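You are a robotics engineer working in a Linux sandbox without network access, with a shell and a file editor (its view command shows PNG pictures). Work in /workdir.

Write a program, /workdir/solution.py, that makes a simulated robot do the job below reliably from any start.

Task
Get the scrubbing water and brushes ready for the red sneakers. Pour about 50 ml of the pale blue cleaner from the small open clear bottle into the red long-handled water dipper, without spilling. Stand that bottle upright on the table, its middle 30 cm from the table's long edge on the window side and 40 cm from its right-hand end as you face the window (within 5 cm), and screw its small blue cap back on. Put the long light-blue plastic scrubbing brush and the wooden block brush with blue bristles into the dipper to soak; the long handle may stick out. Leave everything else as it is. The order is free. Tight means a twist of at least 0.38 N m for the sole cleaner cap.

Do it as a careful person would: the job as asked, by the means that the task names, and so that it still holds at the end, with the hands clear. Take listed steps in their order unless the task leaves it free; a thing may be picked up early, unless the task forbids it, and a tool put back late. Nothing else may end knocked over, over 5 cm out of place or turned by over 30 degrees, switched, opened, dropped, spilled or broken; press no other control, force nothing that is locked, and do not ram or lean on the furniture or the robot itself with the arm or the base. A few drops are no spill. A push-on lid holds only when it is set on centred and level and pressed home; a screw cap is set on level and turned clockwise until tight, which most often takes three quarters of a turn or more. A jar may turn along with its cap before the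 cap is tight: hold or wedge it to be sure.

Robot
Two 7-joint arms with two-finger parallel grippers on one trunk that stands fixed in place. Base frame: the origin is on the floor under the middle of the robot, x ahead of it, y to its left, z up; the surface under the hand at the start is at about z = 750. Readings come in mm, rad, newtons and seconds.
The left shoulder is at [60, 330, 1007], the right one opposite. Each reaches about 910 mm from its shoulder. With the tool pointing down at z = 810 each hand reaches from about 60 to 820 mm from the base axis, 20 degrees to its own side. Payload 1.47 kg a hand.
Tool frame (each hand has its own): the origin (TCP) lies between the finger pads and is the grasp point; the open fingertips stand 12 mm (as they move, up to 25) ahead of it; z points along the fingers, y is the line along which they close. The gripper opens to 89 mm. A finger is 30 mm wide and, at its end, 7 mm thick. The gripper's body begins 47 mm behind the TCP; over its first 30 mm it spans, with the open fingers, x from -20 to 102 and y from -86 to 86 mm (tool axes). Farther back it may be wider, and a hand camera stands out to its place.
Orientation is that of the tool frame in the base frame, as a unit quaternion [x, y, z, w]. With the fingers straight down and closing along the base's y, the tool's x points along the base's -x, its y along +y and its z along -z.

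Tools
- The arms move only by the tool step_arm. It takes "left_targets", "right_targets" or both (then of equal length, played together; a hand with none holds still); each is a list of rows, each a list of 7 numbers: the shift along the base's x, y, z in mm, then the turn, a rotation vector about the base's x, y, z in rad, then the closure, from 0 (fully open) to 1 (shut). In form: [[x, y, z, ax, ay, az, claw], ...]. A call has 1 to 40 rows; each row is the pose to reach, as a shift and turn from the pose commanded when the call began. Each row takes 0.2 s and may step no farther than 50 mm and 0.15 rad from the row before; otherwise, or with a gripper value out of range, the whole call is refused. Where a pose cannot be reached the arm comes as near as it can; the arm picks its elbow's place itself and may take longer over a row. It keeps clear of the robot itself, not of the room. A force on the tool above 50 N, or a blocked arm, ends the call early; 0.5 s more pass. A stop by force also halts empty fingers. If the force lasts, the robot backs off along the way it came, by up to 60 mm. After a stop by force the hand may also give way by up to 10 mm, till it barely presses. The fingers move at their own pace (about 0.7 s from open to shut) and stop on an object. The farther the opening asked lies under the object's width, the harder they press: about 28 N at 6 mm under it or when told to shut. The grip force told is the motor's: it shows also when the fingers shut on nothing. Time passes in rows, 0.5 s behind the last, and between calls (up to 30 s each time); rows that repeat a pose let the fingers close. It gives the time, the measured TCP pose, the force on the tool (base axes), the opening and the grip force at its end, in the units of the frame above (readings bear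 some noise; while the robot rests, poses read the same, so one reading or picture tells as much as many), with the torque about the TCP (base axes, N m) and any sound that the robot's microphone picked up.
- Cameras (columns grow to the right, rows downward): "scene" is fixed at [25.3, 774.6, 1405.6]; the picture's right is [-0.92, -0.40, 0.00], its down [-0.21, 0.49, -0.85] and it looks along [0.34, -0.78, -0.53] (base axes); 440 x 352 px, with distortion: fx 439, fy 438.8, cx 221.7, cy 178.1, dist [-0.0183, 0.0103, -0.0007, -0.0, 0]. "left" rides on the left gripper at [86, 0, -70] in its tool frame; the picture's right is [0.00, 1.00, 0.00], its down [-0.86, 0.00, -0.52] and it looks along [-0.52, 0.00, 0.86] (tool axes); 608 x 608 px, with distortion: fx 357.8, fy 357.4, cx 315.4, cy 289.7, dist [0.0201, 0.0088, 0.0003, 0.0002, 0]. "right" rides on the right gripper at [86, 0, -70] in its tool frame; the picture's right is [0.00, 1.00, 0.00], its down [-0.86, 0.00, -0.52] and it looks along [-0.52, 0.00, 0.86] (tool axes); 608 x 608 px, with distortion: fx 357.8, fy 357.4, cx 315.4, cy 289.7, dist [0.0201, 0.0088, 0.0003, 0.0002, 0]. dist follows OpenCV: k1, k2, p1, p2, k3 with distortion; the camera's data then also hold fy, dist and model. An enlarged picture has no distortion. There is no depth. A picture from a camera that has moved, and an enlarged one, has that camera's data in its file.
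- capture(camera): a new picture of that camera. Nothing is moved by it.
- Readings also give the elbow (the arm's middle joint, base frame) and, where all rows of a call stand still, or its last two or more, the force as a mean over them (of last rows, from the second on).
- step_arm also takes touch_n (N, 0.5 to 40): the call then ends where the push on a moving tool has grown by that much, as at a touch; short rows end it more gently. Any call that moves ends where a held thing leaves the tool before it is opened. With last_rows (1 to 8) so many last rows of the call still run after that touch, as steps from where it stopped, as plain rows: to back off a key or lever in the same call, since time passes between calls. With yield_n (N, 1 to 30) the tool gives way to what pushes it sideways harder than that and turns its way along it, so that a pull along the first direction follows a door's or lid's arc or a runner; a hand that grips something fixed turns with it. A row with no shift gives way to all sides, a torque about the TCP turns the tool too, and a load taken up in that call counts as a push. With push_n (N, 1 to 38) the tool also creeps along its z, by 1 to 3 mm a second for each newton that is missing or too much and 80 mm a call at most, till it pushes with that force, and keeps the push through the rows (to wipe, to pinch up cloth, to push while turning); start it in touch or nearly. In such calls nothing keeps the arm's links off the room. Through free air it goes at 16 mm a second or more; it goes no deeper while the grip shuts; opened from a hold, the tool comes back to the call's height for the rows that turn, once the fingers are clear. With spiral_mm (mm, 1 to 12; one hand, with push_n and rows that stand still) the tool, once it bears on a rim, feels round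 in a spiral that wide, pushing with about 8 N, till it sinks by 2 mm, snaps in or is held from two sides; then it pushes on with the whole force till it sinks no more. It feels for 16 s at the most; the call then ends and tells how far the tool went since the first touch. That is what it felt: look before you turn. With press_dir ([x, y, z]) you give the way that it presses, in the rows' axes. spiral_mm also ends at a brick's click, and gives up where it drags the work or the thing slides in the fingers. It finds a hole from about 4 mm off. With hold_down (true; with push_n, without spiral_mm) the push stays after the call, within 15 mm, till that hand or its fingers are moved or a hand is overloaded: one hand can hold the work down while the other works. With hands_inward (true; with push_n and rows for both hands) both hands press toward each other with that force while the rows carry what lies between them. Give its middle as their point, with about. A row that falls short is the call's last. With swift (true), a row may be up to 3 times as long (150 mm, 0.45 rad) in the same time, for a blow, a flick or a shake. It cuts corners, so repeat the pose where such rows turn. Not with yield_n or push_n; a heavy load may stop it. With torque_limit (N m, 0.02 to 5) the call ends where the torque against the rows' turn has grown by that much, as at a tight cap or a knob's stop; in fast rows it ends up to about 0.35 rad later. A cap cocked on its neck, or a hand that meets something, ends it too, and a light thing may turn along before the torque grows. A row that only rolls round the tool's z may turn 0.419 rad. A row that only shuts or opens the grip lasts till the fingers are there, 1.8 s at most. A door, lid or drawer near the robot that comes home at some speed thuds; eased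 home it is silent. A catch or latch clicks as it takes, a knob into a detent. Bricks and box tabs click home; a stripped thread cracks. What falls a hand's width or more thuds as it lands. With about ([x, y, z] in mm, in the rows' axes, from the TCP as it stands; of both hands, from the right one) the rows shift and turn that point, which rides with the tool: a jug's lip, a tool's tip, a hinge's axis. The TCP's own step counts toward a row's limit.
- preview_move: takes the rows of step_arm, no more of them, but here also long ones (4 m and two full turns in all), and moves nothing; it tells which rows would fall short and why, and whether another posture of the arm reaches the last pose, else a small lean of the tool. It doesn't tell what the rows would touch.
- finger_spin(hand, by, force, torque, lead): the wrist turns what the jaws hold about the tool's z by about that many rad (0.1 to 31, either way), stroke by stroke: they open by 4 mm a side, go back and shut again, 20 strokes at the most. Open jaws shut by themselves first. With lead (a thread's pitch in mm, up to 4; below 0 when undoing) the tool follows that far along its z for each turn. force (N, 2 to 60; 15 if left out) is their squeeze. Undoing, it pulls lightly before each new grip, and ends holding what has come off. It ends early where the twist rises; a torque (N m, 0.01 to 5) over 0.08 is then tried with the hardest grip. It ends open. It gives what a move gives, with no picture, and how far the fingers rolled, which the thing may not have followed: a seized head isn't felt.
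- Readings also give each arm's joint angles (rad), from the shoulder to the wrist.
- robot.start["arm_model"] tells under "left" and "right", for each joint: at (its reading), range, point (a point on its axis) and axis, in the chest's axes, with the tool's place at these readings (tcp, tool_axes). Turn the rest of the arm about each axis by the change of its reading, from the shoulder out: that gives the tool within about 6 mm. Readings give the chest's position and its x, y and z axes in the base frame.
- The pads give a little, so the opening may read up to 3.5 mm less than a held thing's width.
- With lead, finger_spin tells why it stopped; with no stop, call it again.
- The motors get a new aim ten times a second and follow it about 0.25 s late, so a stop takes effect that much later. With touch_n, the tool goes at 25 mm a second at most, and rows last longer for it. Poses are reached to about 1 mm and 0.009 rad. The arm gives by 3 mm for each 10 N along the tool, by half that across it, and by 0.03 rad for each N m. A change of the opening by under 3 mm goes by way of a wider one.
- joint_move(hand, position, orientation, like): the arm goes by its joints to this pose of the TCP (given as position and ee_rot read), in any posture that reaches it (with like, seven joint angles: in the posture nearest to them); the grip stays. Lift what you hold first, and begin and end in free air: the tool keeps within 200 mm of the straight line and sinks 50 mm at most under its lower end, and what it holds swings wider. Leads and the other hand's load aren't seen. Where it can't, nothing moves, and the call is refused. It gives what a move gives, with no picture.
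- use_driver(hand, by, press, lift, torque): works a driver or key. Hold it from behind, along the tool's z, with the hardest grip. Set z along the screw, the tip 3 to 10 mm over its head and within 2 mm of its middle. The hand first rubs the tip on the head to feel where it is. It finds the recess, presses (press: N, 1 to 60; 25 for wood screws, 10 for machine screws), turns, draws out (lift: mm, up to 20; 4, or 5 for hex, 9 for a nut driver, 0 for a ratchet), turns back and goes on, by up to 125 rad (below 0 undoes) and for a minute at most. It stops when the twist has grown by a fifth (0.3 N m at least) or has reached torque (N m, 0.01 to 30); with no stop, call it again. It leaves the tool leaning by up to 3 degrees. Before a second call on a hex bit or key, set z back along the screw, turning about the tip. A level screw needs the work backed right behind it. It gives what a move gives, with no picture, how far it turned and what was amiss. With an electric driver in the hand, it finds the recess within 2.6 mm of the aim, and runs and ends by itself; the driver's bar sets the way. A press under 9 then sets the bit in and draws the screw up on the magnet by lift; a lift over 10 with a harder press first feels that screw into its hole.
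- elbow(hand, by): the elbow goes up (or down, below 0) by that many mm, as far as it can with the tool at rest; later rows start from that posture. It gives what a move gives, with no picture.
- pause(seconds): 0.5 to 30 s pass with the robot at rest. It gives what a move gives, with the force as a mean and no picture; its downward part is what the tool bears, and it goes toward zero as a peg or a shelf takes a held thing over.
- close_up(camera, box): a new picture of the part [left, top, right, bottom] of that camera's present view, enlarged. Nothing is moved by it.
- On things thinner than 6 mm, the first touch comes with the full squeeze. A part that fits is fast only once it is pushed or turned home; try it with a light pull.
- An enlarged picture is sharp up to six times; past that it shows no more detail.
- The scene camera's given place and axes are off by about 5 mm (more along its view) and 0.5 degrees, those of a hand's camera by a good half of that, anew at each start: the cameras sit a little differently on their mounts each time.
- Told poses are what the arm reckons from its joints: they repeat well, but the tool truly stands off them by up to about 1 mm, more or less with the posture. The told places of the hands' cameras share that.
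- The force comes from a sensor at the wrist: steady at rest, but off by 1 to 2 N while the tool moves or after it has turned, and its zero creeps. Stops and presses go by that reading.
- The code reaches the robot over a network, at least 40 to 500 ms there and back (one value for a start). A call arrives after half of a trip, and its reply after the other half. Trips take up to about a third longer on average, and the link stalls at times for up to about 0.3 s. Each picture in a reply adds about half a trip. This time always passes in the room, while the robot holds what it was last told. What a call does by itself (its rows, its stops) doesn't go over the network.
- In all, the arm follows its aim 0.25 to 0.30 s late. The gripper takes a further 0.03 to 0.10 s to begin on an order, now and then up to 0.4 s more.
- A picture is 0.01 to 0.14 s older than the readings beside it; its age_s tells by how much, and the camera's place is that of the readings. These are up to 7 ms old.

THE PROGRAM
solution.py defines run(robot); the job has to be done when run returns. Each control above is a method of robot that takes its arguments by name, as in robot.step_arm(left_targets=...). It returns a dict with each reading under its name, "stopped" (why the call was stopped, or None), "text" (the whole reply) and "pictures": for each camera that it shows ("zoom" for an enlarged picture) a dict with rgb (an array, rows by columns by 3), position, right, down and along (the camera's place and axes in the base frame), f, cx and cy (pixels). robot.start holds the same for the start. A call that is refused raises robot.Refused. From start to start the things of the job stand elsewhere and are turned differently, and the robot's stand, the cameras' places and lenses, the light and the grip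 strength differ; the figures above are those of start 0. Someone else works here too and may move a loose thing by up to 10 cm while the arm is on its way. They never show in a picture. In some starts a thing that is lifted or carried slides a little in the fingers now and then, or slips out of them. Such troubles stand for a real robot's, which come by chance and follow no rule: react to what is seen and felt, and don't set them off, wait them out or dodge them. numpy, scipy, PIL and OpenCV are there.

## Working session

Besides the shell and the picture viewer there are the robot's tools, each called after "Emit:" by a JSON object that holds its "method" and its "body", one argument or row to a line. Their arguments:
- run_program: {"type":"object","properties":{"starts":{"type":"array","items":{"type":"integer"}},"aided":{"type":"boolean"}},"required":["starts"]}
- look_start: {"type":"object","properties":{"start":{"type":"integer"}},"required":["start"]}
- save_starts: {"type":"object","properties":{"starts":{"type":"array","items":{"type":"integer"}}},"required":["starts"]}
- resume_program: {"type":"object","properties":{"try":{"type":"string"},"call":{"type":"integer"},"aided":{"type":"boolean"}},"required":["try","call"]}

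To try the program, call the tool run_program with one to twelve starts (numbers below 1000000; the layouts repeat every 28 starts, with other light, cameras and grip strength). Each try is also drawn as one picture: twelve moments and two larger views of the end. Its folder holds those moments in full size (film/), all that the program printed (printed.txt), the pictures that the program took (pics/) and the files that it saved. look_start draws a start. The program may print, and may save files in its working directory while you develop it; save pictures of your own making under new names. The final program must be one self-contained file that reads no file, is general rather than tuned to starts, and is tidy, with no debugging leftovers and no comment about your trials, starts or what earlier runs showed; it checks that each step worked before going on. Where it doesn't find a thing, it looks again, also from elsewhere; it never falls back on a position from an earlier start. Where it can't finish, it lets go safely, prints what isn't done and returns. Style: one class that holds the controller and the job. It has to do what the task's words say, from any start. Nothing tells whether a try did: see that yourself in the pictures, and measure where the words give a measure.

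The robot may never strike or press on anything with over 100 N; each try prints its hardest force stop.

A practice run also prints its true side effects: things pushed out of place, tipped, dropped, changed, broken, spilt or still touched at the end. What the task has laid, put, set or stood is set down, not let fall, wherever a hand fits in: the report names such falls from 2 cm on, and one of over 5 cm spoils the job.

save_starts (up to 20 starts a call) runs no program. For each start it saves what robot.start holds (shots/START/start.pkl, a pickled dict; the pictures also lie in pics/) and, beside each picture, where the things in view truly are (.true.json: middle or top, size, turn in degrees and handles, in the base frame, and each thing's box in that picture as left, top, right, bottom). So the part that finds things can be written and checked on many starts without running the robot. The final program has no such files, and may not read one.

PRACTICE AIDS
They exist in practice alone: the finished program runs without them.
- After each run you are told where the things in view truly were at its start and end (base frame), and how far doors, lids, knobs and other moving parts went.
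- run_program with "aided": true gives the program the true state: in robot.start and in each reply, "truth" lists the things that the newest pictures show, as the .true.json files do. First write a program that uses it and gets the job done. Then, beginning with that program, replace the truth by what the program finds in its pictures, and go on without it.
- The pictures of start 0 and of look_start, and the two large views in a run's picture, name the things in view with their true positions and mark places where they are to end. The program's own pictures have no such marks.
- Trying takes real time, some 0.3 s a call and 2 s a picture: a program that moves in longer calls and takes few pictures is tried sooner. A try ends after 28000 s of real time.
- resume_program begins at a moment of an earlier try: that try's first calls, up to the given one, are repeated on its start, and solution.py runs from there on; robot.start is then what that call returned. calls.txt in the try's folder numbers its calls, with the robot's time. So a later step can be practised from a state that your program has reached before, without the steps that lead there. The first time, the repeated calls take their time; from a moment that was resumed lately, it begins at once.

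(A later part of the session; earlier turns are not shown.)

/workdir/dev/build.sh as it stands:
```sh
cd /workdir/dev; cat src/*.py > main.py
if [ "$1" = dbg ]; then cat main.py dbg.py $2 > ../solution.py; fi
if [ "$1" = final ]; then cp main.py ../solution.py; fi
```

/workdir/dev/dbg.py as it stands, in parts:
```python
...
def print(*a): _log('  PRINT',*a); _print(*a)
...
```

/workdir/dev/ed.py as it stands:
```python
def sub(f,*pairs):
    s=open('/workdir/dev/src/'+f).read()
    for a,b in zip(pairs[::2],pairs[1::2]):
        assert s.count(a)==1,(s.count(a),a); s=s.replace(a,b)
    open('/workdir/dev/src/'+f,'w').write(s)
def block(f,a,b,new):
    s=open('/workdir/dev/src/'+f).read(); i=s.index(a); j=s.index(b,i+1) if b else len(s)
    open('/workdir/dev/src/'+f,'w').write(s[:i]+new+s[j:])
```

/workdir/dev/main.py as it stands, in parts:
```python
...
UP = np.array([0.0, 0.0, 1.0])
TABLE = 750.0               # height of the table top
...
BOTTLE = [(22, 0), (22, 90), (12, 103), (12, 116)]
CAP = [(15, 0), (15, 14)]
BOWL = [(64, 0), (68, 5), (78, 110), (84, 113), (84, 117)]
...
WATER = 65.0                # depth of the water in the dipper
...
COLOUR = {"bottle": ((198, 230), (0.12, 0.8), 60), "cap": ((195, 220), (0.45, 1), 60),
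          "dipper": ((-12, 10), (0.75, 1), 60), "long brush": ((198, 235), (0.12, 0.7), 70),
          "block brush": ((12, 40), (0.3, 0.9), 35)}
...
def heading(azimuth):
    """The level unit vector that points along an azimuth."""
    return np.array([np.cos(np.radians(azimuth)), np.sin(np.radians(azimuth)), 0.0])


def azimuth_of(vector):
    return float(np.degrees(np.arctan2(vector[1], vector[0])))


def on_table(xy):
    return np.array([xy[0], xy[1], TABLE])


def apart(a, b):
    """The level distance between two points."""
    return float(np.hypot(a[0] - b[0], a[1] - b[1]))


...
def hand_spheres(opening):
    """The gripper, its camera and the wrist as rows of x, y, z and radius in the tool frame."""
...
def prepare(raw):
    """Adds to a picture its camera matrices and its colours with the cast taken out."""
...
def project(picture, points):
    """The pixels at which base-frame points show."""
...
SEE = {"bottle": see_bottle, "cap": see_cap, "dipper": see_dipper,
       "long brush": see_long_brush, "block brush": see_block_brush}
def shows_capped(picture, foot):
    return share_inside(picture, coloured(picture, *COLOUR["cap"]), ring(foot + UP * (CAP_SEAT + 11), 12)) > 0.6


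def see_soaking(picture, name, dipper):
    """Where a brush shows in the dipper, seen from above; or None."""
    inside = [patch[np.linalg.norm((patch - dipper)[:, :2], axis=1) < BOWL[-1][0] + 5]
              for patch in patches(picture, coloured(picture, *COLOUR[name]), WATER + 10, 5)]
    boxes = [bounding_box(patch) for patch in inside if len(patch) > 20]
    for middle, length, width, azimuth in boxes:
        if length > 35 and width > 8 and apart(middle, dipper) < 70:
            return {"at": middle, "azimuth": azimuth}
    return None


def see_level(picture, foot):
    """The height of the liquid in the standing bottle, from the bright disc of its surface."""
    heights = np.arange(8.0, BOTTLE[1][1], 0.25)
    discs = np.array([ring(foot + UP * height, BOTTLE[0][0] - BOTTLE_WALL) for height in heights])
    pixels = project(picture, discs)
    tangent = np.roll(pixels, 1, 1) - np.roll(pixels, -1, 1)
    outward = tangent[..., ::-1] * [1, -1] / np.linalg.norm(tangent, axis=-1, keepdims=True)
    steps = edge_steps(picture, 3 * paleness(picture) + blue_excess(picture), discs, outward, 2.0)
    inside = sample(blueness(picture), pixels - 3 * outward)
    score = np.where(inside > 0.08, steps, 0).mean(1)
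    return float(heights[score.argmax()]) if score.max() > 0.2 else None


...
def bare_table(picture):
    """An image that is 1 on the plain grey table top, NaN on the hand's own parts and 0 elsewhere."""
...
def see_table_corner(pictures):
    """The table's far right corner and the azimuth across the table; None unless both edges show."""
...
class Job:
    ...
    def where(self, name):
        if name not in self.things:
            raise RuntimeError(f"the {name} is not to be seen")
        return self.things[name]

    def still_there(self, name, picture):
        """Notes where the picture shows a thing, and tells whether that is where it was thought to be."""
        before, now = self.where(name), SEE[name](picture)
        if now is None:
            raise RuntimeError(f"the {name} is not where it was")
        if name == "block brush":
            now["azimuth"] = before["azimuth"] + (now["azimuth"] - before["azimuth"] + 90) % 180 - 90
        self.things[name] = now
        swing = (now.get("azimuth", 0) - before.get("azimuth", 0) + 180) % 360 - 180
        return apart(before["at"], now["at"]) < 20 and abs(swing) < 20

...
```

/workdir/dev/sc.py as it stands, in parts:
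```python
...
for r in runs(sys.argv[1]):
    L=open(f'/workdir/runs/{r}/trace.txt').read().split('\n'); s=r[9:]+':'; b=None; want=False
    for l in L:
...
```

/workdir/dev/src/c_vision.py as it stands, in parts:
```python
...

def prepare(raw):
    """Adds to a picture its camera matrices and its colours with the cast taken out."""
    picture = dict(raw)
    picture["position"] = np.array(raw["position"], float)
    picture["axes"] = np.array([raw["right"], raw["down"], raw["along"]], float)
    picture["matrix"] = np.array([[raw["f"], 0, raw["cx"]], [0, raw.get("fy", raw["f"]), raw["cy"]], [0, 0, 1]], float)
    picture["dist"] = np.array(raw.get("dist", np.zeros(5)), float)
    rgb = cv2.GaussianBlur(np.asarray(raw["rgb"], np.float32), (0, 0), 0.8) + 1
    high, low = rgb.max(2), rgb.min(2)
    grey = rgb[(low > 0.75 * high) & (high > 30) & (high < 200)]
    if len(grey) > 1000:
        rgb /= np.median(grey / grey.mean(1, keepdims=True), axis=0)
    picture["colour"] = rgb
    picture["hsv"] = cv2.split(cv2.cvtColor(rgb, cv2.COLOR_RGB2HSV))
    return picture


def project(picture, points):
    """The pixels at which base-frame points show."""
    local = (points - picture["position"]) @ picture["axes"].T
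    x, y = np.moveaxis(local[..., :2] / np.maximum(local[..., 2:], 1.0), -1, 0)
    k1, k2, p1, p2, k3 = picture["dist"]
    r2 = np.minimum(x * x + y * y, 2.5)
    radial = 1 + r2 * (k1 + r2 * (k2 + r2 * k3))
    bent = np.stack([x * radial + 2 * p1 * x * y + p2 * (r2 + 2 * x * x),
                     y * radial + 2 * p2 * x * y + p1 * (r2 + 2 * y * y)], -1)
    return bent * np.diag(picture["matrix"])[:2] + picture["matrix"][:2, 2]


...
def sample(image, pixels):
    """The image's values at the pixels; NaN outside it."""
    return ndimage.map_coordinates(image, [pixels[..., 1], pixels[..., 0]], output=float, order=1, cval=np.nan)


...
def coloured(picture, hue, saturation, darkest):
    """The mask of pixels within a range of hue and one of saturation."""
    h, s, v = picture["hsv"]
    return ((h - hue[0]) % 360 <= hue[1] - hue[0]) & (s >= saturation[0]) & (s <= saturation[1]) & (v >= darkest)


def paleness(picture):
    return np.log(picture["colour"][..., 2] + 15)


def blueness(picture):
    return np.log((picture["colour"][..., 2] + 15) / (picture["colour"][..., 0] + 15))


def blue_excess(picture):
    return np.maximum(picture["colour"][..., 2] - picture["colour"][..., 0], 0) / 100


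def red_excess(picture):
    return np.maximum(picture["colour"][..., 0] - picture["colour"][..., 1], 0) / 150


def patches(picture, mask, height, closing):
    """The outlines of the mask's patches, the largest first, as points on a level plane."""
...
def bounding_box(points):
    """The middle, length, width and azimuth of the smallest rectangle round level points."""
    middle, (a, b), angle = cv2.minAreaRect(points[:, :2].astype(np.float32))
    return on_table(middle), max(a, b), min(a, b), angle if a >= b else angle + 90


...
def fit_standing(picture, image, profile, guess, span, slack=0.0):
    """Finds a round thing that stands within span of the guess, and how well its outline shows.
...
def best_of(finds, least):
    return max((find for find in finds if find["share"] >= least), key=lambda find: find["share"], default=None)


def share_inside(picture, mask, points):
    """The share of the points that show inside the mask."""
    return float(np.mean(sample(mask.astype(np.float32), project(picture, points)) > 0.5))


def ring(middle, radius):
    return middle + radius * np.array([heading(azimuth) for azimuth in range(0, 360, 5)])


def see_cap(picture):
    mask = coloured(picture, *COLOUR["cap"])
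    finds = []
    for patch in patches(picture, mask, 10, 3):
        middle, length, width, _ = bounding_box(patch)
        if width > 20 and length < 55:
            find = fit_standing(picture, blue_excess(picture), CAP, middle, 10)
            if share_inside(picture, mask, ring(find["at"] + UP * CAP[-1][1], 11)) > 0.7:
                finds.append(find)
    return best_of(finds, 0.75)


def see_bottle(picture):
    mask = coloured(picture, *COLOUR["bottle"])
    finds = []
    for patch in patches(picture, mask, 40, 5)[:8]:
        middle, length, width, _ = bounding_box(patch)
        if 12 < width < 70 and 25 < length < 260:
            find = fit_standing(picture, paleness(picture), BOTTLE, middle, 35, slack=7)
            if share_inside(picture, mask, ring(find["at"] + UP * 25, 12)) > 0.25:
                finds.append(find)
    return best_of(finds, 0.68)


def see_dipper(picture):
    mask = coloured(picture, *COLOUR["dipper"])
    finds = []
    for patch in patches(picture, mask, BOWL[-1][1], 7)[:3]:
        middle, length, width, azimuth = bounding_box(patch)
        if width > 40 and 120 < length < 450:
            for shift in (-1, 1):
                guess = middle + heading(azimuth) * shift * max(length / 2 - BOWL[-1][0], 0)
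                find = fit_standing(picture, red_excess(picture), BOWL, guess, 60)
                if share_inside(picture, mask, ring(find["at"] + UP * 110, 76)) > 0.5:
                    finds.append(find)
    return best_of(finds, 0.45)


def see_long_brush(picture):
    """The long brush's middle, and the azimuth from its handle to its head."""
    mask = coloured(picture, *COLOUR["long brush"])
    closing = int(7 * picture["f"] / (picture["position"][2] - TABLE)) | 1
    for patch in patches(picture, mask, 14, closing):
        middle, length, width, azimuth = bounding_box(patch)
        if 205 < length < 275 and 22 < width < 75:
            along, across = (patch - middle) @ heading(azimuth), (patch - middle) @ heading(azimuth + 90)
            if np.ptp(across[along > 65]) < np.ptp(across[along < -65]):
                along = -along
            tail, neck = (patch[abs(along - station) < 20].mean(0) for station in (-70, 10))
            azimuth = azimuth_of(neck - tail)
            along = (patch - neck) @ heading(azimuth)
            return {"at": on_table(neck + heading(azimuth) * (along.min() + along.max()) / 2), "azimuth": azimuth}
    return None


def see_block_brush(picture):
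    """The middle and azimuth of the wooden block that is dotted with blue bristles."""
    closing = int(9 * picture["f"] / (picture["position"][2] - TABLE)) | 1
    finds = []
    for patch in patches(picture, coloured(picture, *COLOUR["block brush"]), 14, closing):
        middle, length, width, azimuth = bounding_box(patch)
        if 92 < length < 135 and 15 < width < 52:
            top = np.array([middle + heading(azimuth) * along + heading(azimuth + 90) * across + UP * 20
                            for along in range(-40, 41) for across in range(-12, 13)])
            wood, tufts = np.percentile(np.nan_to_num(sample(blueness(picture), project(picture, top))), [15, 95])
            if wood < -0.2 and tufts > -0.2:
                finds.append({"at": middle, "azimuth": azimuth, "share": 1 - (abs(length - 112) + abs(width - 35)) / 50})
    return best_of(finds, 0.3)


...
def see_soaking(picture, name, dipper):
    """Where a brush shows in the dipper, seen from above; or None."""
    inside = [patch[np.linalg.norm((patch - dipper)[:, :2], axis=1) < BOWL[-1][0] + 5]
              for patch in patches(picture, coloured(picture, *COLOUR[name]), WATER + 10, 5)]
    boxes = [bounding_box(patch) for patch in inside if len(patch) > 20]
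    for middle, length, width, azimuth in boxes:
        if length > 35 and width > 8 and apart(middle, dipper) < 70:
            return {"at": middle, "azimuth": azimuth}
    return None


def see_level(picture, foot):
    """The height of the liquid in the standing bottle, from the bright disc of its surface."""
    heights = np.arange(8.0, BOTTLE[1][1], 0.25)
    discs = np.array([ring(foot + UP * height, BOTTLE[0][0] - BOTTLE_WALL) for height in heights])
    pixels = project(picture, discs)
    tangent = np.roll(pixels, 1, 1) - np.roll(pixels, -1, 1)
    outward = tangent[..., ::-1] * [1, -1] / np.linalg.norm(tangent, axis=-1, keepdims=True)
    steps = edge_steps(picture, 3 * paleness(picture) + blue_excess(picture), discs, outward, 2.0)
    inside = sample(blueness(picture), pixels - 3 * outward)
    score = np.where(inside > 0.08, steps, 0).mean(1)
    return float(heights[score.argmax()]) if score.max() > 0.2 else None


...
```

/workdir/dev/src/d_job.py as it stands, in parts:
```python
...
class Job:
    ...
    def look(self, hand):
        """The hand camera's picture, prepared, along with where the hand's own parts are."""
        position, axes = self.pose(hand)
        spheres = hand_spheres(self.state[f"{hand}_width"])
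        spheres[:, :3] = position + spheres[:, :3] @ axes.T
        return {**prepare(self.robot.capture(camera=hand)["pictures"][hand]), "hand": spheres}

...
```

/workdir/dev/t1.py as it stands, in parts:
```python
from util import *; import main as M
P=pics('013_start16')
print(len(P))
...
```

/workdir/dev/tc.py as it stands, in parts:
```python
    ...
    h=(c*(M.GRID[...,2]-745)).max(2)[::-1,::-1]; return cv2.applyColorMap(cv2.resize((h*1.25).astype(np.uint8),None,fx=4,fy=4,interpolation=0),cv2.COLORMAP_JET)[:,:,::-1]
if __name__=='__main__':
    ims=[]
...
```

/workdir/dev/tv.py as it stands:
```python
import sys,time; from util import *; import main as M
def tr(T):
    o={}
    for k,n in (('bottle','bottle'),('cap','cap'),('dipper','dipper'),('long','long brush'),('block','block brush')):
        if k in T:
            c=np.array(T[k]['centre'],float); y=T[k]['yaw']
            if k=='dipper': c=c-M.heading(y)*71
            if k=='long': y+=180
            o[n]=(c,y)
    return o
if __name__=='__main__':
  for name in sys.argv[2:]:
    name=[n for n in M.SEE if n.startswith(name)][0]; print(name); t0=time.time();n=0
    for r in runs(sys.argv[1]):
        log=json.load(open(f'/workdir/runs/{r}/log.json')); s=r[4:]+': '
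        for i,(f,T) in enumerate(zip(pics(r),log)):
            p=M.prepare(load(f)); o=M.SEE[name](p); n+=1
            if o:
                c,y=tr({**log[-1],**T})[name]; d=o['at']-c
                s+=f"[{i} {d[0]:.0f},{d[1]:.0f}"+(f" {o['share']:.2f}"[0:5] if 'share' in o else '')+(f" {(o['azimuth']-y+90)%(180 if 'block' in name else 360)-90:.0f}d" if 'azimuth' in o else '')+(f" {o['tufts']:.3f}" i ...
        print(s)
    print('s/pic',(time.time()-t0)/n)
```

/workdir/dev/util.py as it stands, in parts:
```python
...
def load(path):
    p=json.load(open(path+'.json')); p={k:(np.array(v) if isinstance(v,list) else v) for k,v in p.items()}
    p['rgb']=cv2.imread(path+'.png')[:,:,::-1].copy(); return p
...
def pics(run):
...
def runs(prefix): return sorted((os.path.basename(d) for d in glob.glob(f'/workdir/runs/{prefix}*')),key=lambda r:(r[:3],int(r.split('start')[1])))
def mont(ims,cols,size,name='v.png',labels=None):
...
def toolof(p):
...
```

View /workdir/dev/v.png

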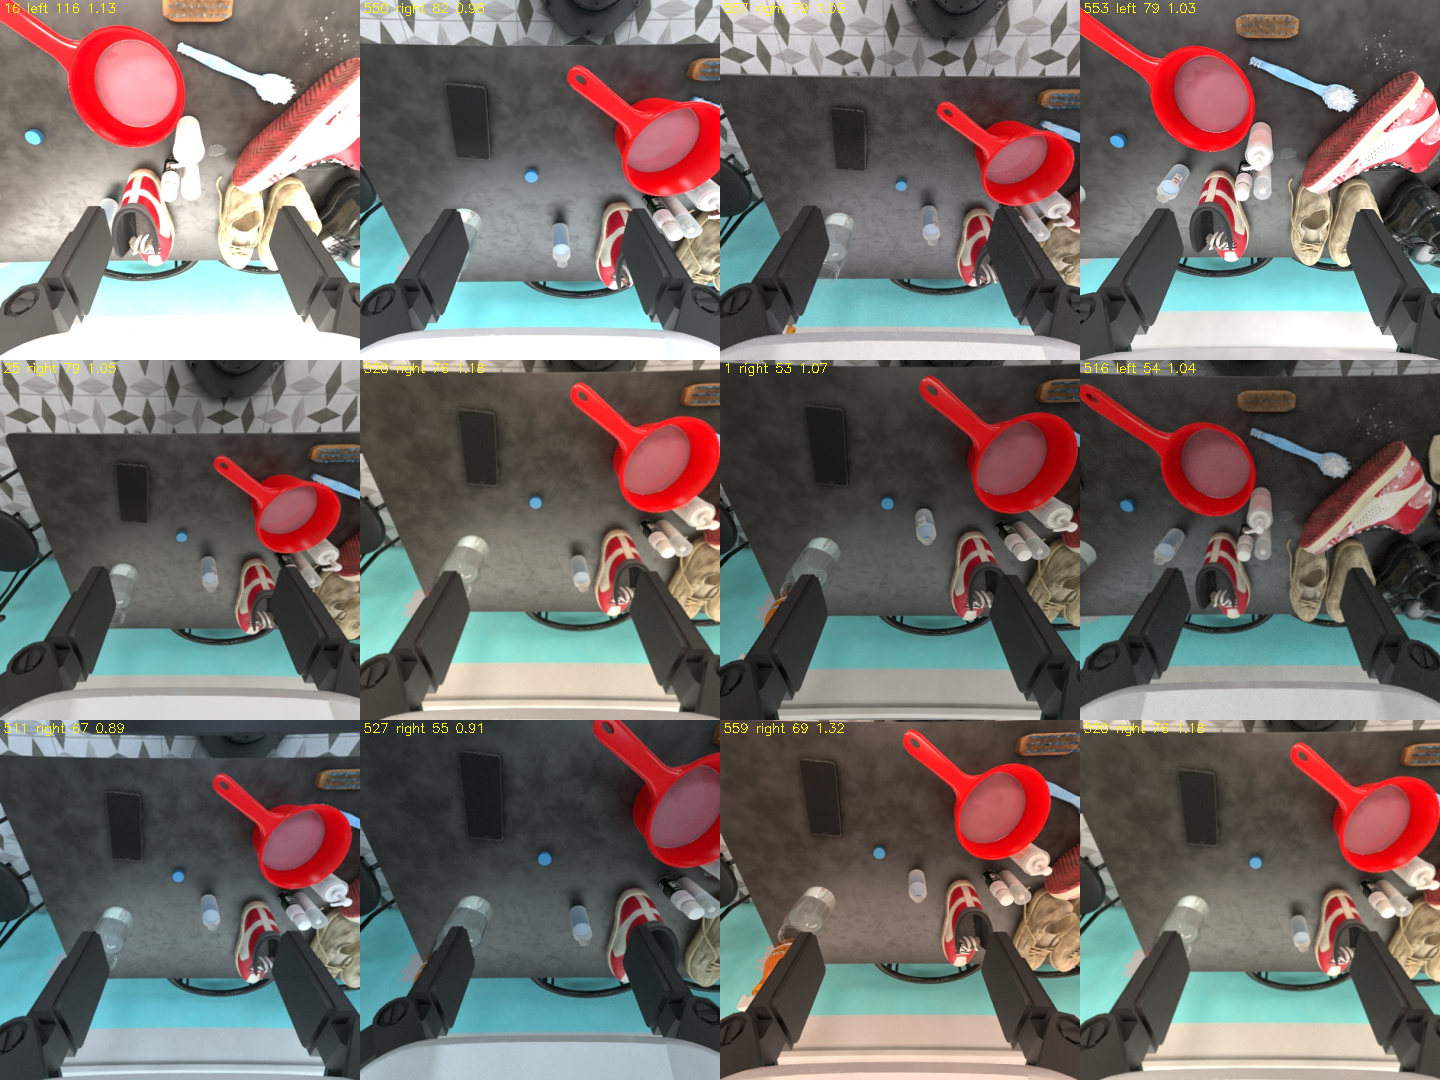

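```bash
cd /workdir/dev; nproc; cat > st.py <<'E'
import sys,re,collections; from util import *; import main as M
from multiprocessing import Pool
cv2.setNumThreads(1)
PERT={'base':(1,1,1),'x1.4':(1.4,1.4,1.4),'x1.75':(1.8,1.75,1.65),'x0.72':(.72,.72,.72),'warm':(1.15,1,.87),'cold':(.9,1,1.08)}
def pert(f,k):
    p=load(f); p['rgb']=np.clip(p['rgb']*np.array(PERT[k]),0,255).astype(np.uint8); p=M.prepare(p)
    pos,R=toolof(p); s=M.hand_spheres(88); s[:,:3]=pos+s[:,:3]@R.T; p['hand']=s; return p
def jobs(r):
    P=pics(r); J=[]; cur=None; bottle=dip=None
    for l in open(f'/workdir/runs/{r}/trace.txt'):
        w=l.split()
        if len(w)>2 and w[1]=='pic': cur=P[int(w[2])]; who=w[4]
        elif w and w[0]=='still_there':
            n,ok,t=eval(l[l.index('('):l.rindex('(')]); J.append((n,cur,t))
            if n=='bottle':
                bottle=t
                if who.startswith('close_bottle/watch') or who.startswith('place_bottle/watch'): J.append(('capped',cur,(t,any(j[0]=='capped' for j in J))))
            if n=='dipper': dip=t
        elif w and w[0]=='see_level' and w[1]!='None': J.append(('level',cur,(bottle,float(w[1]))))
        elif w and w[0]=='see_soaking':
            n,t=eval(l[l.index('('):l.rindex('(')]); J.append(('soak '+n,cur,(dip,t)))
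        elif w and w[0]=='survey' and not any(j[0]=='survey' for j in J):
            J.append(('survey',P[:6],eval(l[l.index('('):l.rindex('(')])))
    return J
def do(a):
    (n,f,t),k=a
    if n=='survey':
        ps=[pert(x,k) for x in f]; bad=[]
        for p in ps: p['bare']=M.bare_table(p)
        c=M.see_table_corner(ps)
        if not c or M.apart(c[0]-M.heading(c[1])*300+M.heading(c[1]+90)*400,t[1])>12: bad.append('corner'+('!' if c else ''))
        for nm,see in M.SEE.items():
            o=[x for x in (see(p) for p in ps[2:]) if x]
            if not o: bad.append(nm)
            elif nm in t[0] and any(M.apart(x['at'],t[0][nm]['at'])>25 for x in o): bad.append(nm+'!')
        return ','.join(bad)
    p=pert(f,k)
    if n in M.SEE:
        o=M.SEE[n](p)
        return 'none' if not o else ('off%.0f'%M.apart(o['at'],t['at']) if M.apart(o['at'],t['at'])>(6 if 'brush' in n else 3) or abs((o.get('azimuth',0)-t.get('azimuth',0)+90)%(180 if 'block' in n else 360)-90)>5 else '')
    if n=='level':
        o=M.see_level(p,np.array(t[0]['foot'])); return 'none' if o is None else 'd%.1f'%(o-t[1]) if abs(o-t[1])>1.5 else ''
    if n=='capped': return '' if M.shows_capped(p,np.array(t[0]['foot']))==t[1] else 'was%s'%t[1]
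    o=M.see_soaking(p,n[5:],np.array(t[0]['at'])); return '' if bool(o)==bool(t[1]) else 'was%s'%bool(t[1])
if __name__=='__main__':
    RS=runs(sys.argv[1]); only=sys.argv[2].split(',') if len(sys.argv)>2 and sys.argv[2] else None; ks=sys.argv[3].split(',') if len(sys.argv)>3 else PERT
    with Pool(int(os.popen('nproc').read())) as pool:
        for k in ks:
            J=[j for r in RS for j in jobs(r) if (k=='base' or r!='013_start16') and (not only or any(j[0].startswith(o) for o in only))]
            res=pool.map(do,[(j,k) for j in J],chunksize=2); C=collections.defaultdict(list)
            for j,x in zip(J,res):
                f=j[1] if isinstance(j[1],str) else j[1][0]
                C[j[0]].append(x and '%s/%s:%s'%(f.split('start')[1].split('/')[0],os.path.basename(f)[:3],x))
            print('==',k)
            for n,v in C.items():
                b=[x for x in v if x]
                if b: print('  ',n,len(b),'/',len(v),' '.join(b[:6]))
E
export OMP_NUM_THREADS=1 OPENBLAS_NUM_THREADS=1; time python3 st.py 013
```

```text
2
== base
   survey 2 / 12 13/001:block brush! 16/001:long brush
   capped 4 / 40 13/159:wasTrue 14/180:wasTrue 14/270:wasTrue 17/155:wasTrue
== x1.4
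   survey 2 / 11 13/001:block brush! 15/001:bottle!
   dipper 5 / 100 20/144:off3 21/178:off3 22/176:off3 23/151:off5 23/174:none
   bottle 3 / 102 14/048:off4 15/053:off3 18/055:none
   level 1 / 34 18/055:d2.2
   capped 6 / 37 13/159:wasTrue 14/180:wasTrue 14/270:wasTrue 17/155:wasTrue 21/188:wasTrue 22/135:wasTrue
   soak long brush 2 / 22 20/190:wasTrue 21/186:wasTrue
   long brush 9 / 22 17/262:none 18/172:off14 18/174:none 20/174:none 21/168:none 21/170:none
== x1.75
   survey 5 / 11 13/001:block brush! 15/001:bottle!,block brush! 18/001:cap 19/001:bottle! 20/001:bottle!,cap
   dipper 10 / 100 15/142:off3 15/165:off3 20/144:off4 20/167:off3 20/168:off3 20/190:off4
   bottle 11 / 102 14/022:none 14/050:none 14/204:none 14/296:none 15/022:none 18/089:none
   level 1 / 34 18/055:none
   capped 19 / 37 13/159:wasTrue 13/304:wasTrue 14/180:wasTrue 14/270:wasTrue 14/391:wasTrue 17/155:wasTrue
   cap 9 / 30 18/072:none 18/074:none 19/069:none 20/071:none 21/068:none 22/066:none
   soak long brush 3 / 22 13/302:wasTrue 18/190:wasTrue 21/186:wasTrue
   long brush 11 / 22 13/285:none 13/287:none 17/262:none 17/264:none 18/172:none 18/174:none
== x0.72
   bottle 1 / 102 14/048:off4
   capped 4 / 37 13/159:wasTrue 14/180:wasTrue 14/270:wasTrue 17/155:wasTrue
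   cap 1 / 30 24/072:none
   long brush 2 / 22 17/262:off9 24/168:off9
== warm
   survey 6 / 11 14/001:long brush 15/001:bottle,long brush,block brush! 17/001:long brush,block brush! 19/001:long brush 21/001:long brush 24/001:long brush
   dipper 1 / 100 23/151:off5
   bottle 43 / 102 13/090:none 14/020:none 14/022:none 14/048:none 14/050:none 14/081:none
   level 13 / 34 14/022:none 14/022:none 14/050:none 14/081:none 15/022:none 15/022:none
   capped 10 / 37 13/159:wasTrue 14/180:wasTrue 14/270:wasTrue 14/342:wasTrue 14/391:wasTrue 15/139:wasTrue
   block brush 4 / 22 15/147:none 15/149:none 19/146:none 19/148:none
   soak long brush 1 / 22 19/188:wasTrue
   long brush 21 / 22 13/285:off13 14/371:none 14/373:none 15/170:none 15/172:none 17/262:none
== cold
   capped 4 / 37 13/159:wasTrue 14/180:wasTrue 14/270:wasTrue 17/155:wasTrue
   long brush 2 / 22 17/264:off8 23/164:off8
real	7m35.985s
user	7m21.967s
sys	0m3.015s
```

```bash
cd /workdir/dev; cat > e.py <<'E'
from ed import *
block('c_vision.py','    rgb = cv2.GaussianBlur(np.asarray(raw["rgb"]','def project','''    picture["colour"] = true_colours(cv2.GaussianBlur(np.asarray(raw["rgb"], np.float32), (0, 0), 0.8) + 1)
    picture["hsv"] = cv2.split(cv2.cvtColor(picture["colour"], cv2.COLOR_RGB2HSV))
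    return picture


''')
sub('c_vision.py','''def prepare(raw):
    """Adds to a picture its camera matrices and its colours with the cast taken out."""''','''def true_colours(rgb):
    """Takes out the colour cast, going by the grey table and fingers, and mends overexposed whites and blues."""
    dim = rgb[(rgb.min(2) > 25) & (rgb.max(2) < 170)][::5]
    cast = np.ones(3, np.float32)
    for evenness in (0.55, 0.8, 0.85):
        grey = dim[(dim / cast).min(1) > evenness * (dim / cast).max(1)]
        if len(grey) > 200:
            cast = np.median(grey / grey.mean(1, keepdims=True), axis=0)
    balanced = rgb / cast
    balanced = np.where(rgb > 250, balanced.max(2, keepdims=True), balanced)
    red, green, blue = np.moveaxis(balanced, 2, 0)
    return np.dstack([red, green, np.where(rgb[..., 2] > 240, np.maximum(blue, green + 0.7 * (green - red)), blue)])


def prepare(raw):
    """Adds to a picture its camera matrices and its true colours."""''')
block('c_vision.py','def see_long_brush','def see_block_brush','''def see_long_brush(picture):
    """The long brush's middle, and the azimuth from its handle to its head, which the white bristles may outshine."""
    scale = picture["f"] / (picture["position"][2] - TABLE)
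    blue = coloured(picture, *COLOUR["long brush"])
    white = coloured(picture, (0, 360), (0, 0.2), 190)
    whole = ndimage.binary_dilation(ndimage.binary_opening(blue), iterations=int(60 * scale), mask=blue | white)
    finds = []
    for patch in (patch for mask in (blue, whole) for patch in patches(picture, mask, 14, int(7 * scale) | 1)):
        middle, length, width, azimuth = bounding_box(patch)
        if 205 < length < 275 and 22 < width < 75:
            along, across = (patch - middle) @ heading(azimuth), (patch - middle) @ heading(azimuth + 90)
            if np.ptp(across[along > 65]) < np.ptp(across[along < -65]):
                along = -along
            tail, neck = (patch[abs(along - station) < 20].mean(0) for station in (-70, 10))
            azimuth = azimuth_of(neck - tail)
            along = (patch - neck) @ heading(azimuth)
            if share_inside(picture, blueness(picture) > 0.04, np.linspace(tail, neck, 30)) > 0.5:
                finds.append({"at": on_table(neck + heading(azimuth) * (along.min() + along.max()) / 2), "azimuth": azimuth,
                              "share": 1 - (abs(length - 238) + abs(width - 46)) / 100,"lw":(length,width)})
    return best_of(finds, 0.4)


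''')
E
python3 e.py; sh build.sh; sed -i "s/(t,any(j\[0\]=='capped' for j in J))/(t,'screw_cap' in seen)/; s/        w=l.split()/        w=l.split(); seen+=l if 'screw_cap' in l else ''/; s/bottle=dip=None/bottle=dip=None; seen=''/" st.py; export OMP_NUM_THREADS=1 OPENBLAS_NUM_THREADS=1; time python3 st.py 013 "" base,x1.4,x1.75,warm
```

```text
== base
   survey 1 / 12 13/001:block brush!
   bottle 2 / 110 14/020:off4 14/048:off4
   long brush 2 / 22 23/164:off7 24/166:off9
== x1.4
   survey 2 / 11 13/001:block brush! 15/001:block brush!
   dipper 5 / 100 20/144:off3 21/178:off3 22/176:off3 23/151:off5 23/174:none
   bottle 3 / 102 14/048:off4 15/053:off3 18/055:none
   long brush 3 / 22 17/264:off9 23/164:off7 24/166:off8
== x1.75
   survey 7 / 11 15/001:long brush 18/001:long brush! 20/001:long brush!,block brush! 21/001:long brush! 22/001:long brush! 23/001:long brush
   dipper 10 / 100 15/142:off3 15/165:off3 20/144:off4 20/167:off3 20/168:off3 20/190:off4
   bottle 21 / 102 14/048:off4 15/053:none 15/057:none 15/085:none 15/087:none 17/056:off5
   level 11 / 34 15/022:none 15/022:none 15/053:d3.5 17/052:d2.0 18/022:d-27.0 18/022:d-27.0
   soak long brush 4 / 22 15/188:wasTrue 18/190:wasTrue 20/190:wasTrue 21/186:wasTrue
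   long brush 8 / 22 15/172:none 17/264:off8 20/174:none 21/168:none 21/170:none 23/164:none
== warm
   survey 1 / 11 13/001:block brush!
   dipper 1 / 100 23/151:off5
   bottle 3 / 102 14/048:off4 17/155:off6 18/060:off6
   long brush 3 / 22 17/264:none 23/164:off7 24/166:off9
real	6m36.229s
user	6m14.225s
sys	0m2.098s
```

```bash
cd /workdir/dev; cat > t4.py <<'E'
import sys; from st import *
ims=[];lab=[]
for a in sys.argv[1:]:
    s,n,k,name=a.split(':'); run=s if '_' in s else '013_start'+s
    f=glob.glob(f'/workdir/runs/{run}/pics/{n}*.png')[0][:-4]; p=pert(f,k); name=[x for x in M.SEE if x.startswith(name)][0]
    im=np.clip(p['colour']*0.9,0,255).astype(np.uint8).copy(); m=M.coloured(p,*M.COLOUR[name])
    cv2.drawContours(im,cv2.findContours(m.astype(np.uint8),cv2.RETR_LIST,1)[0],-1,(0,255,0),1)
    o=M.SEE[name](p); print(a,o)
    if o: cv2.circle(im,M.project(p,o['at']).astype(int),5,(255,0,255),2)
    ims.append(im); lab.append(a)
mont(ims,3,480,labels=lab)
E
python3 t4.py 17:264:warm:long 23:164:base:long 15:172:x1.75:long 23:174:x1.4:dip 18:055:x1.4:bot 18:022:x1.75:bot 15:188:x1.75:long 15:085:x1.75:bot 21:168:x1.75:long
```

```text
17:264:warm:long None
23:164:base:long {'at': array([336.44325758, 147.78706592, 750.        ]), 'azimuth': 69.00401314369817, 'share': 0.9634484481811524, 'lw': (234.8730926513672, 46.52824783325195)}
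15:172:x1.75:long None
23:174:x1.4:dip None
18:055:x1.4:bot None
18:022:x1.75:bot {'at': array([ 698.30362558, -156.39370329,  750.        ]), 'foot': array([ 698.30362558, -156.39370329,  749.95573121]), 'share': 1.0}
15:188:x1.75:long None
15:085:x1.75:bot None
21:168:x1.75:long None
```

View /workdir/dev/v.png

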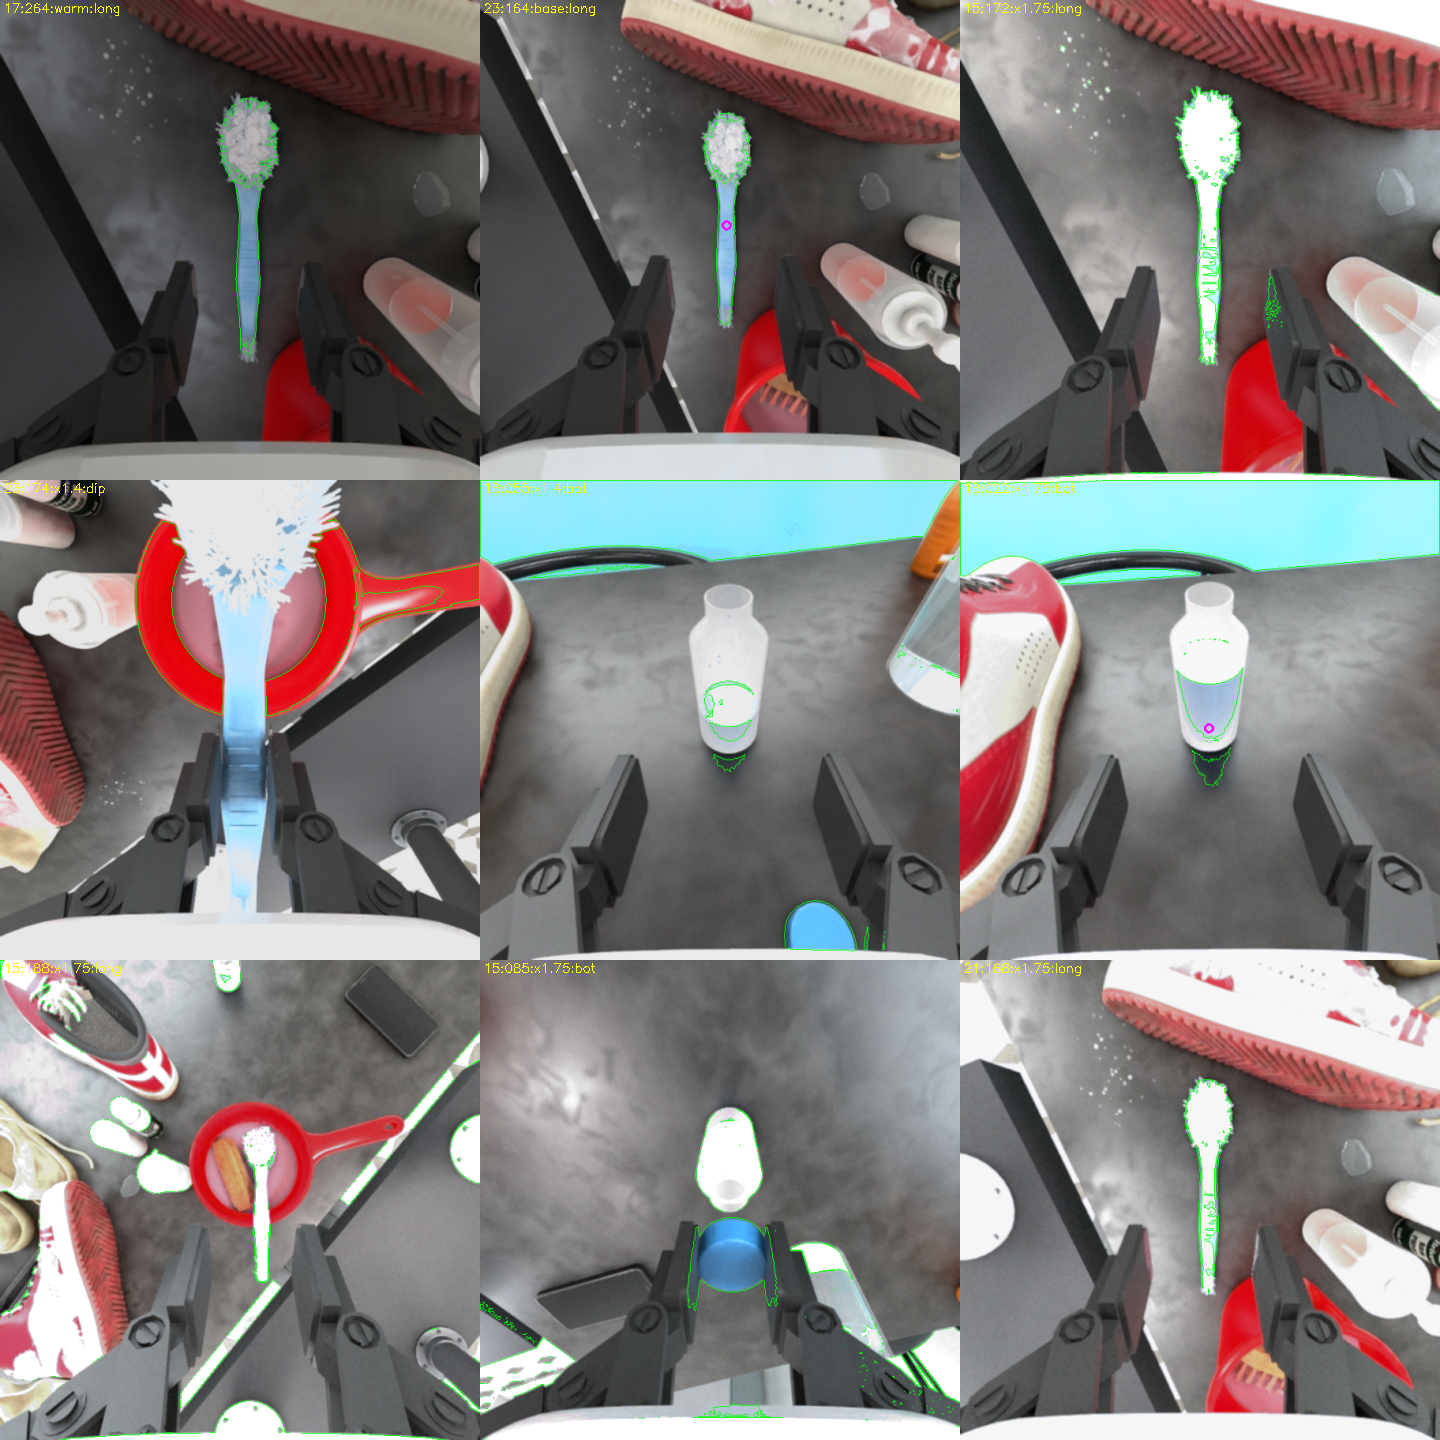

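```bash
cd /workdir/dev; cat > e.py <<'E'
from ed import *
block('c_vision.py','def see_cap','def see_block_brush','''def see_cap(picture):
    mask = coloured(picture, *COLOUR["cap"])
    finds = []
    for patch in patches(picture, mask, 10, 3):
        middle, length, width, _ = bounding_box(patch)
        if width > 20 and length < 55:
            find = fit_standing(picture, blue_excess(picture), CAP, middle, 10)
            if share_inside(picture, mask, ring(find["at"] + UP * CAP[-1][1], 11)) > 0.7:
                finds.append(find)
    return best_of(finds, 0.75)


def see_bottle(picture):
    """Finds the bottle by its outline, where the cleaner's colour shows or where the bottle is expected."""
    mask = coloured(picture, *COLOUR["bottle"])
    finds = []
    for patch in patches(picture, mask, 40, 5)[:8]:
        middle, length, width, _ = bounding_box(patch)
        if 12 < width < 70 and 25 < length < 260:
            find = fit_standing(picture, paleness(picture), BOTTLE, middle, 35, slack=7)
            if share_inside(picture, mask, ring(find["at"] + UP * 25, 12)) > 0.25:
                finds.append(find)
    if "bottle" in picture["expected"]:
        finds.append(fit_standing(picture, paleness(picture), BOTTLE, picture["expected"]["bottle"], 15, slack=7))
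    return best_of(finds, 0.68)


def see_dipper(picture):
    """Finds the dipper's bowl at either end of a red patch, or where it is expected."""
    mask = coloured(picture, *COLOUR["dipper"])
    guesses = [picture["expected"]["dipper"]] if "dipper" in picture["expected"] else []
    for patch in patches(picture, mask, BOWL[-1][1], 7)[:3]:
        middle, length, width, azimuth = bounding_box(patch)
        if width > 40 and 120 < length < 450:
            guesses += [middle + heading(azimuth) * end * max(length / 2 - BOWL[-1][0], 0) for end in (-1, 1)]
    finds = [fit_standing(picture, red_excess(picture), BOWL, guess, 60) for guess in guesses]
    return best_of((find for find in finds if share_inside(picture, mask, ring(find["at"] + UP * 110, 76)) > 0.5), 0.45)


def see_long_brush(picture):
    """The long brush's middle, and the azimuth from its handle to its head with the white bristles."""
    blue = coloured(picture, *COLOUR["long brush"])
    closing = int(7 * picture["f"] / (picture["position"][2] - TABLE)) | 1
    finds = []
    for patch in patches(picture, blue, 14, closing) + patches(picture, blue | white(picture), 14, closing):
        middle, length, width, azimuth = bounding_box(patch)
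        if 205 < length < 275 and 22 < width < 75:
            along, across = (patch - middle) @ heading(azimuth), (patch - middle) @ heading(azimuth + 90)
            if np.ptp(across[along > 65]) < np.ptp(across[along < -65]):
                along = -along
            tail, neck, head = (abs(along - station) < 15 for station in (-70, 10, 85))
            misfit = abs(np.array([length, *(np.ptp(across[part]) for part in (tail, neck, head))]) - [238, 20, 16, 46])
            azimuth = azimuth_of(patch[neck].mean(0) - patch[tail].mean(0))
            along = (patch - patch[neck].mean(0)) @ heading(azimuth)
            finds.append({"at": on_table(patch[neck].mean(0) + heading(azimuth) * (along.min() + along.max()) / 2),
                          "azimuth": azimuth, "share": 1 - misfit.sum() / 100})
    return best_of(finds, 0.55)


''')
sub('c_vision.py','''def paleness(picture):''','''def white(picture):
    """The mask of colourless pixels that are far brighter than the table."""
    _, saturation, value = picture["hsv"]
    return (saturation < 0.2) & (value > min(2.2 * np.median(value[saturation < 0.2]), 240))


def paleness(picture):''',
'''    picture = dict(raw)
''','''    picture = {**raw, "expected": {}}
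''',
'''    inside = sample(blueness(picture), pixels - 3 * outward)
    score = np.where(inside > 0.08, steps, 0).mean(1)''','''    liquid = (blueness(picture) > 0.08) | (picture["hsv"][2] > 245)
    score = np.where(sample(liquid.astype(float), pixels - 3 * outward) > 0.5, steps, 0).mean(1)''')
sub('d_job.py','''        """The hand camera's picture, prepared, along with where the hand's own parts are."""''','''        """The hand camera's picture, prepared, with where the hand's own parts are and the things were last."""''',
'''["pictures"][hand]), "hand": spheres}''','''["pictures"][hand]), "hand": spheres,
                "expected": {name: thing["at"] for name, thing in self.things.items()}}''')
E
python3 e.py; sh build.sh; sed -i "s/        o=M.SEE\[n\](p)$/        p['expected']={n:np.array(t['at'])+[4,-3,0]}; o=M.SEE[n](p)/" st.py; export OMP_NUM_THREADS=1 OPENBLAS_NUM_THREADS=1; python3 tv.py 013 long | cut -c1-330;  time python3 st.py 013 "bottle,long,level" base,x1.4,x1.75,warm
```

```text
long brush
start13: [1 1,1 0.90 -0d][5 1,-1 0.80 0d][6 1,-1 0.86 -0d][12 1,-1 0.86 -1d][14 0,-1 0.85 -1d][41 1,-1 0.86 -1d][45 1,-1 0.83 0d][61 323,-159 0.58 123d][64 -354,209 0.63 248d][65 325,-158 0.66 122d][66 323,-159 0.62 122d][67 -0,-3 0.90 -0d][68 -0,-4 0.88 -0d][70 344,5 0.76 241d]
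start14: [1 -1,5 0.93 0d][5 -3,-4 0.84 1d][6 -4,-3 0.89 -0d][11 -5,-2 0.87 0d][15 -3,-4 0.88 0d][16 -5,-2 0.87 -0d][18 498,31 0.75 204d][22 -5,-2 0.87 -0d][24 -5,-2 0.89 0d][51 -5,-2 0.85 -0d][55 -2,-4 0.86 0d][77 -3,-4 0.87 1d][81 -3,-4 0.83 1d][91 319,-156 0.60 123d][95 328,-154 0.71 122d][96 320,-157 0.64 122d][97 2,-2 0.93 0
start15: [1 3,3 0.92 -0d][4 -5,-3 0.73 0d][5 -7,-0 0.85 1d][6 -5,4 0.85 -0d][12 -5,4 0.86 -0d][14 -5,4 0.86 -0d][35 -1,-5 0.87 0d][36 -1,-5 0.83 0d][38 340,9 0.70 241d]
start16: [1 -1,3 0.89 -0d][5 -1,-2 0.79 0d][10 -3,-1 0.81 -0d][16 -2,-1 0.78 -1d][18 -2,-2 0.82 -1d][23 571,60 0.59 15d][44 -2,-6 0.71 0d][55 -3,-7 0.72 0d][66 -2,-6 0.70 0d][77 -2,-6 0.69 0d]
start17: [1 4,0 0.94 -1d][5 3,-1 0.89 -0d][6 3,-1 0.86 -0d][11 339,312 0.56 -10d][12 2,-1 0.86 -1d][14 3,-1 0.89 -0d][41 3,-1 0.87 -1d][45 4,0 0.83 -0d][61 0,-1 0.90 -0d][62 -0,-1 0.94 -0d]
start18: [1 -2,3 0.82 0d][5 -0,-1 0.78 0d][6 -2,-1 0.84 0d][12 -1,-1 0.86 -0d][14 -1,-1 0.84 -0d][35 0,1 0.90 0d][36 -0,1 0.92 0d]
start19: [1 3,5 0.92 -0d][5 -1,-4 0.85 0d][6 -3,-2 0.89 -0d][12 -4,-2 0.87 -0d][14 -4,-2 0.87 -0d][32 -189,25 0.65 245d][33 320,-158 0.70 122d][34 317,-159 0.63 122d][35 2,-2 0.91 -0d][36 2,-3 0.93 -0d]
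start20: [1 -2,2 0.88 -0d][5 -2,-0 0.83 0d][6 -1,1 0.90 -1d][12 -1,2 0.88 -1d][14 -1,1 0.87 -0d][33 326,-155 0.68 122d][35 -1,-2 0.90 -0d][36 -2,-3 0.85 -0d]
start21: [1 3,-2 0.88 -0d][5 -1,4 0.83 -0d][6 1,4 0.83 -1d][12 1,4 0.83 -1d][14 1,4 0.85 -1d][33 319,-152 0.67 122d][35 -6,-4 0.92 -0d][36 -6,-4 0.94 -0d][38 334,10 0.58 240d]
start22: [0 383,-223 0.60 -63d][1 2,0 0.82 -0d][4 2,1 0.72 0d][5 -0,2 0.81 0d][6 1,1 0.84 -0d][12 2,1 0.82 -1d][14 1,1 0.81 -1d][35 -2,-3 0.89 -0d][36 -2,-3 0.86 0d][38 -35,37 0.58 2d]
start23: [1 -2,-1 0.89 -0d][4 5,2 0.68 0d][5 1,0 0.81 0d][6 0,-1 0.87 -0d][12 0,-1 0.86 -0d][14 0,-1 0.86 -0d][33 321,-157 0.63 123d][35 -3,0 0.91 0d][36 -3,1 0.94 0d][38 337,6 0.64 238d]
start24: [1 -0,2 0.88 -0d][5 -2,0 0.85 0d][6 -2,1 0.85 -1d][12 -2,1 0.85 -0d][14 -2,1 0.84 -0d][19 172,-494 0.59 245d][35 -2,-2 0.94 -0d][36 -1,-2 0.90 -0d]
s/pic 0.1283861087716144
== base
   bottle 3 / 110 14/020:off4 14/048:off4 15/053:off3
   long brush 3 / 22 17/264:off9 23/164:off7 24/166:off8
== x1.4
   bottle 2 / 102 14/048:off4 15/053:off3
   long brush 3 / 22 17/264:off9 23/164:off7 24/166:off8
== x1.75
   bottle 2 / 102 14/048:off4 17/056:off5
   level 1 / 34 18/055:d-4.0
   long brush 3 / 22 17/264:off8 23/164:off7 24/166:off7
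== warm
   bottle 4 / 102 14/048:off4 15/053:off3 17/155:off6 18/060:off6
   long brush 3 / 22 17/264:off9 23/164:off7 24/166:off8
real	2m45.791s
user	2m20.684s
sys	0m3.129s
```

```bash
cd /workdir/dev; cat > e.py <<'E'
from ed import *
block('c_vision.py','            tail, neck, head = (abs(along','def see_block_brush','''            parts = [abs(along - station) < 15 for station in (-70, 10, 85)]
            misfit = abs(np.array([length, *(np.ptp(across[part]) for part in parts)]) - [238, 20, 16, 46]).sum()
            tail, neck, _ = (patch[part].mean(0) for part in parts)
            misfit += 25 * share_inside(picture, blueness(picture) < 0.03, np.linspace(tail, neck, 30))
            azimuth = azimuth_of(neck - tail)
            along = (patch - neck) @ heading(azimuth)
            finds.append({"at": on_table(neck + heading(azimuth) * (along.min() + along.max()) / 2),
                          "azimuth": azimuth, "share": 1 - misfit / 100})
    return best_of(finds, 0.55)


''')
sub('c_vision.py','''    inside = [patch[np.linalg.norm((patch - dipper)[:, :2], axis=1) < BOWL[-1][0] + 5]
              for patch in patches(picture, coloured(picture, *COLOUR[name]), WATER + 10, 5)]
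''','''    inside = [patch[np.linalg.norm((patch - dipper)[:, :2], axis=1) < BOWL[-1][0] + 5]
              for patch in patches(picture, coloured(picture, *COLOUR[name]), WATER + 10, 5)]
''')
E
python3 e.py; sh build.sh; export OMP_NUM_THREADS=1 OPENBLAS_NUM_THREADS=1; python3 tv.py 013 long | python3 -c "
import sys,re
for l in sys.stdin:
    m=re.findall(r'\[(\d+) (-?\d+),(-?\d+) ([\d.]+) (-?\d+)d',l)
    print(l[:8],len(m),'false',[x for x in m if abs(int(x[1]))+abs(int(x[2]))>20],'min',min([x[3] for x in m],default=0))
"
cat > t5.py <<'E'
from st import *
rng=np.random.default_rng(0); out=[]
for r in runs('013')[:8]:
    for n,f,t in jobs(r):
        if n=='bottle':
            p=pert(f,'base')
            for _ in range(3):
                g=np.array(t['at'])+M.heading(rng.uniform(0,360))*rng.uniform(25,100)
                o=M.fit_standing(p,M.paleness(p),M.BOTTLE,g,15,slack=7)
                if M.apart(o['at'],t['at'])>8: out.append((round(o['share'],2),t['share'],round(M.apart(o['at'],t['at']))))
print(len(out),sorted(out)[-8:])
E
python3 t5.py
```

```text
long bru 0 false [] min 0
start13: 10 false [('64', '-354', '209', '0.63', '248')] min 0.63
start14: 14 false [] min 0.83
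start15: 8 false [] min 0.73
start16: 9 false [] min 0.56
start17: 9 false [] min 0.83
start18: 7 false [] min 0.78
start19: 8 false [('32', '-189', '25', '0.65', '245')] min 0.65
start20: 7 false [] min 0.83
start21: 7 false [] min 0.83
start22: 9 false [('38', '-35', '37', '0.58', '2')] min 0.58
start23: 8 false [] min 0.68
start24: 8 false [('19', '172', '-494', '0.59', '245')] min 0.59
s/pic 0. 0 false [] min 0
209 [(0.33, 0.93, 44), (0.33, 0.93, 69), (0.36, 1.0, 111), (0.39, 0.94, 76), (0.39, 1.0, 26), (0.39, 1.0, 26), (0.39, 1.0, 29), (0.44, 1.0, 12)]
```

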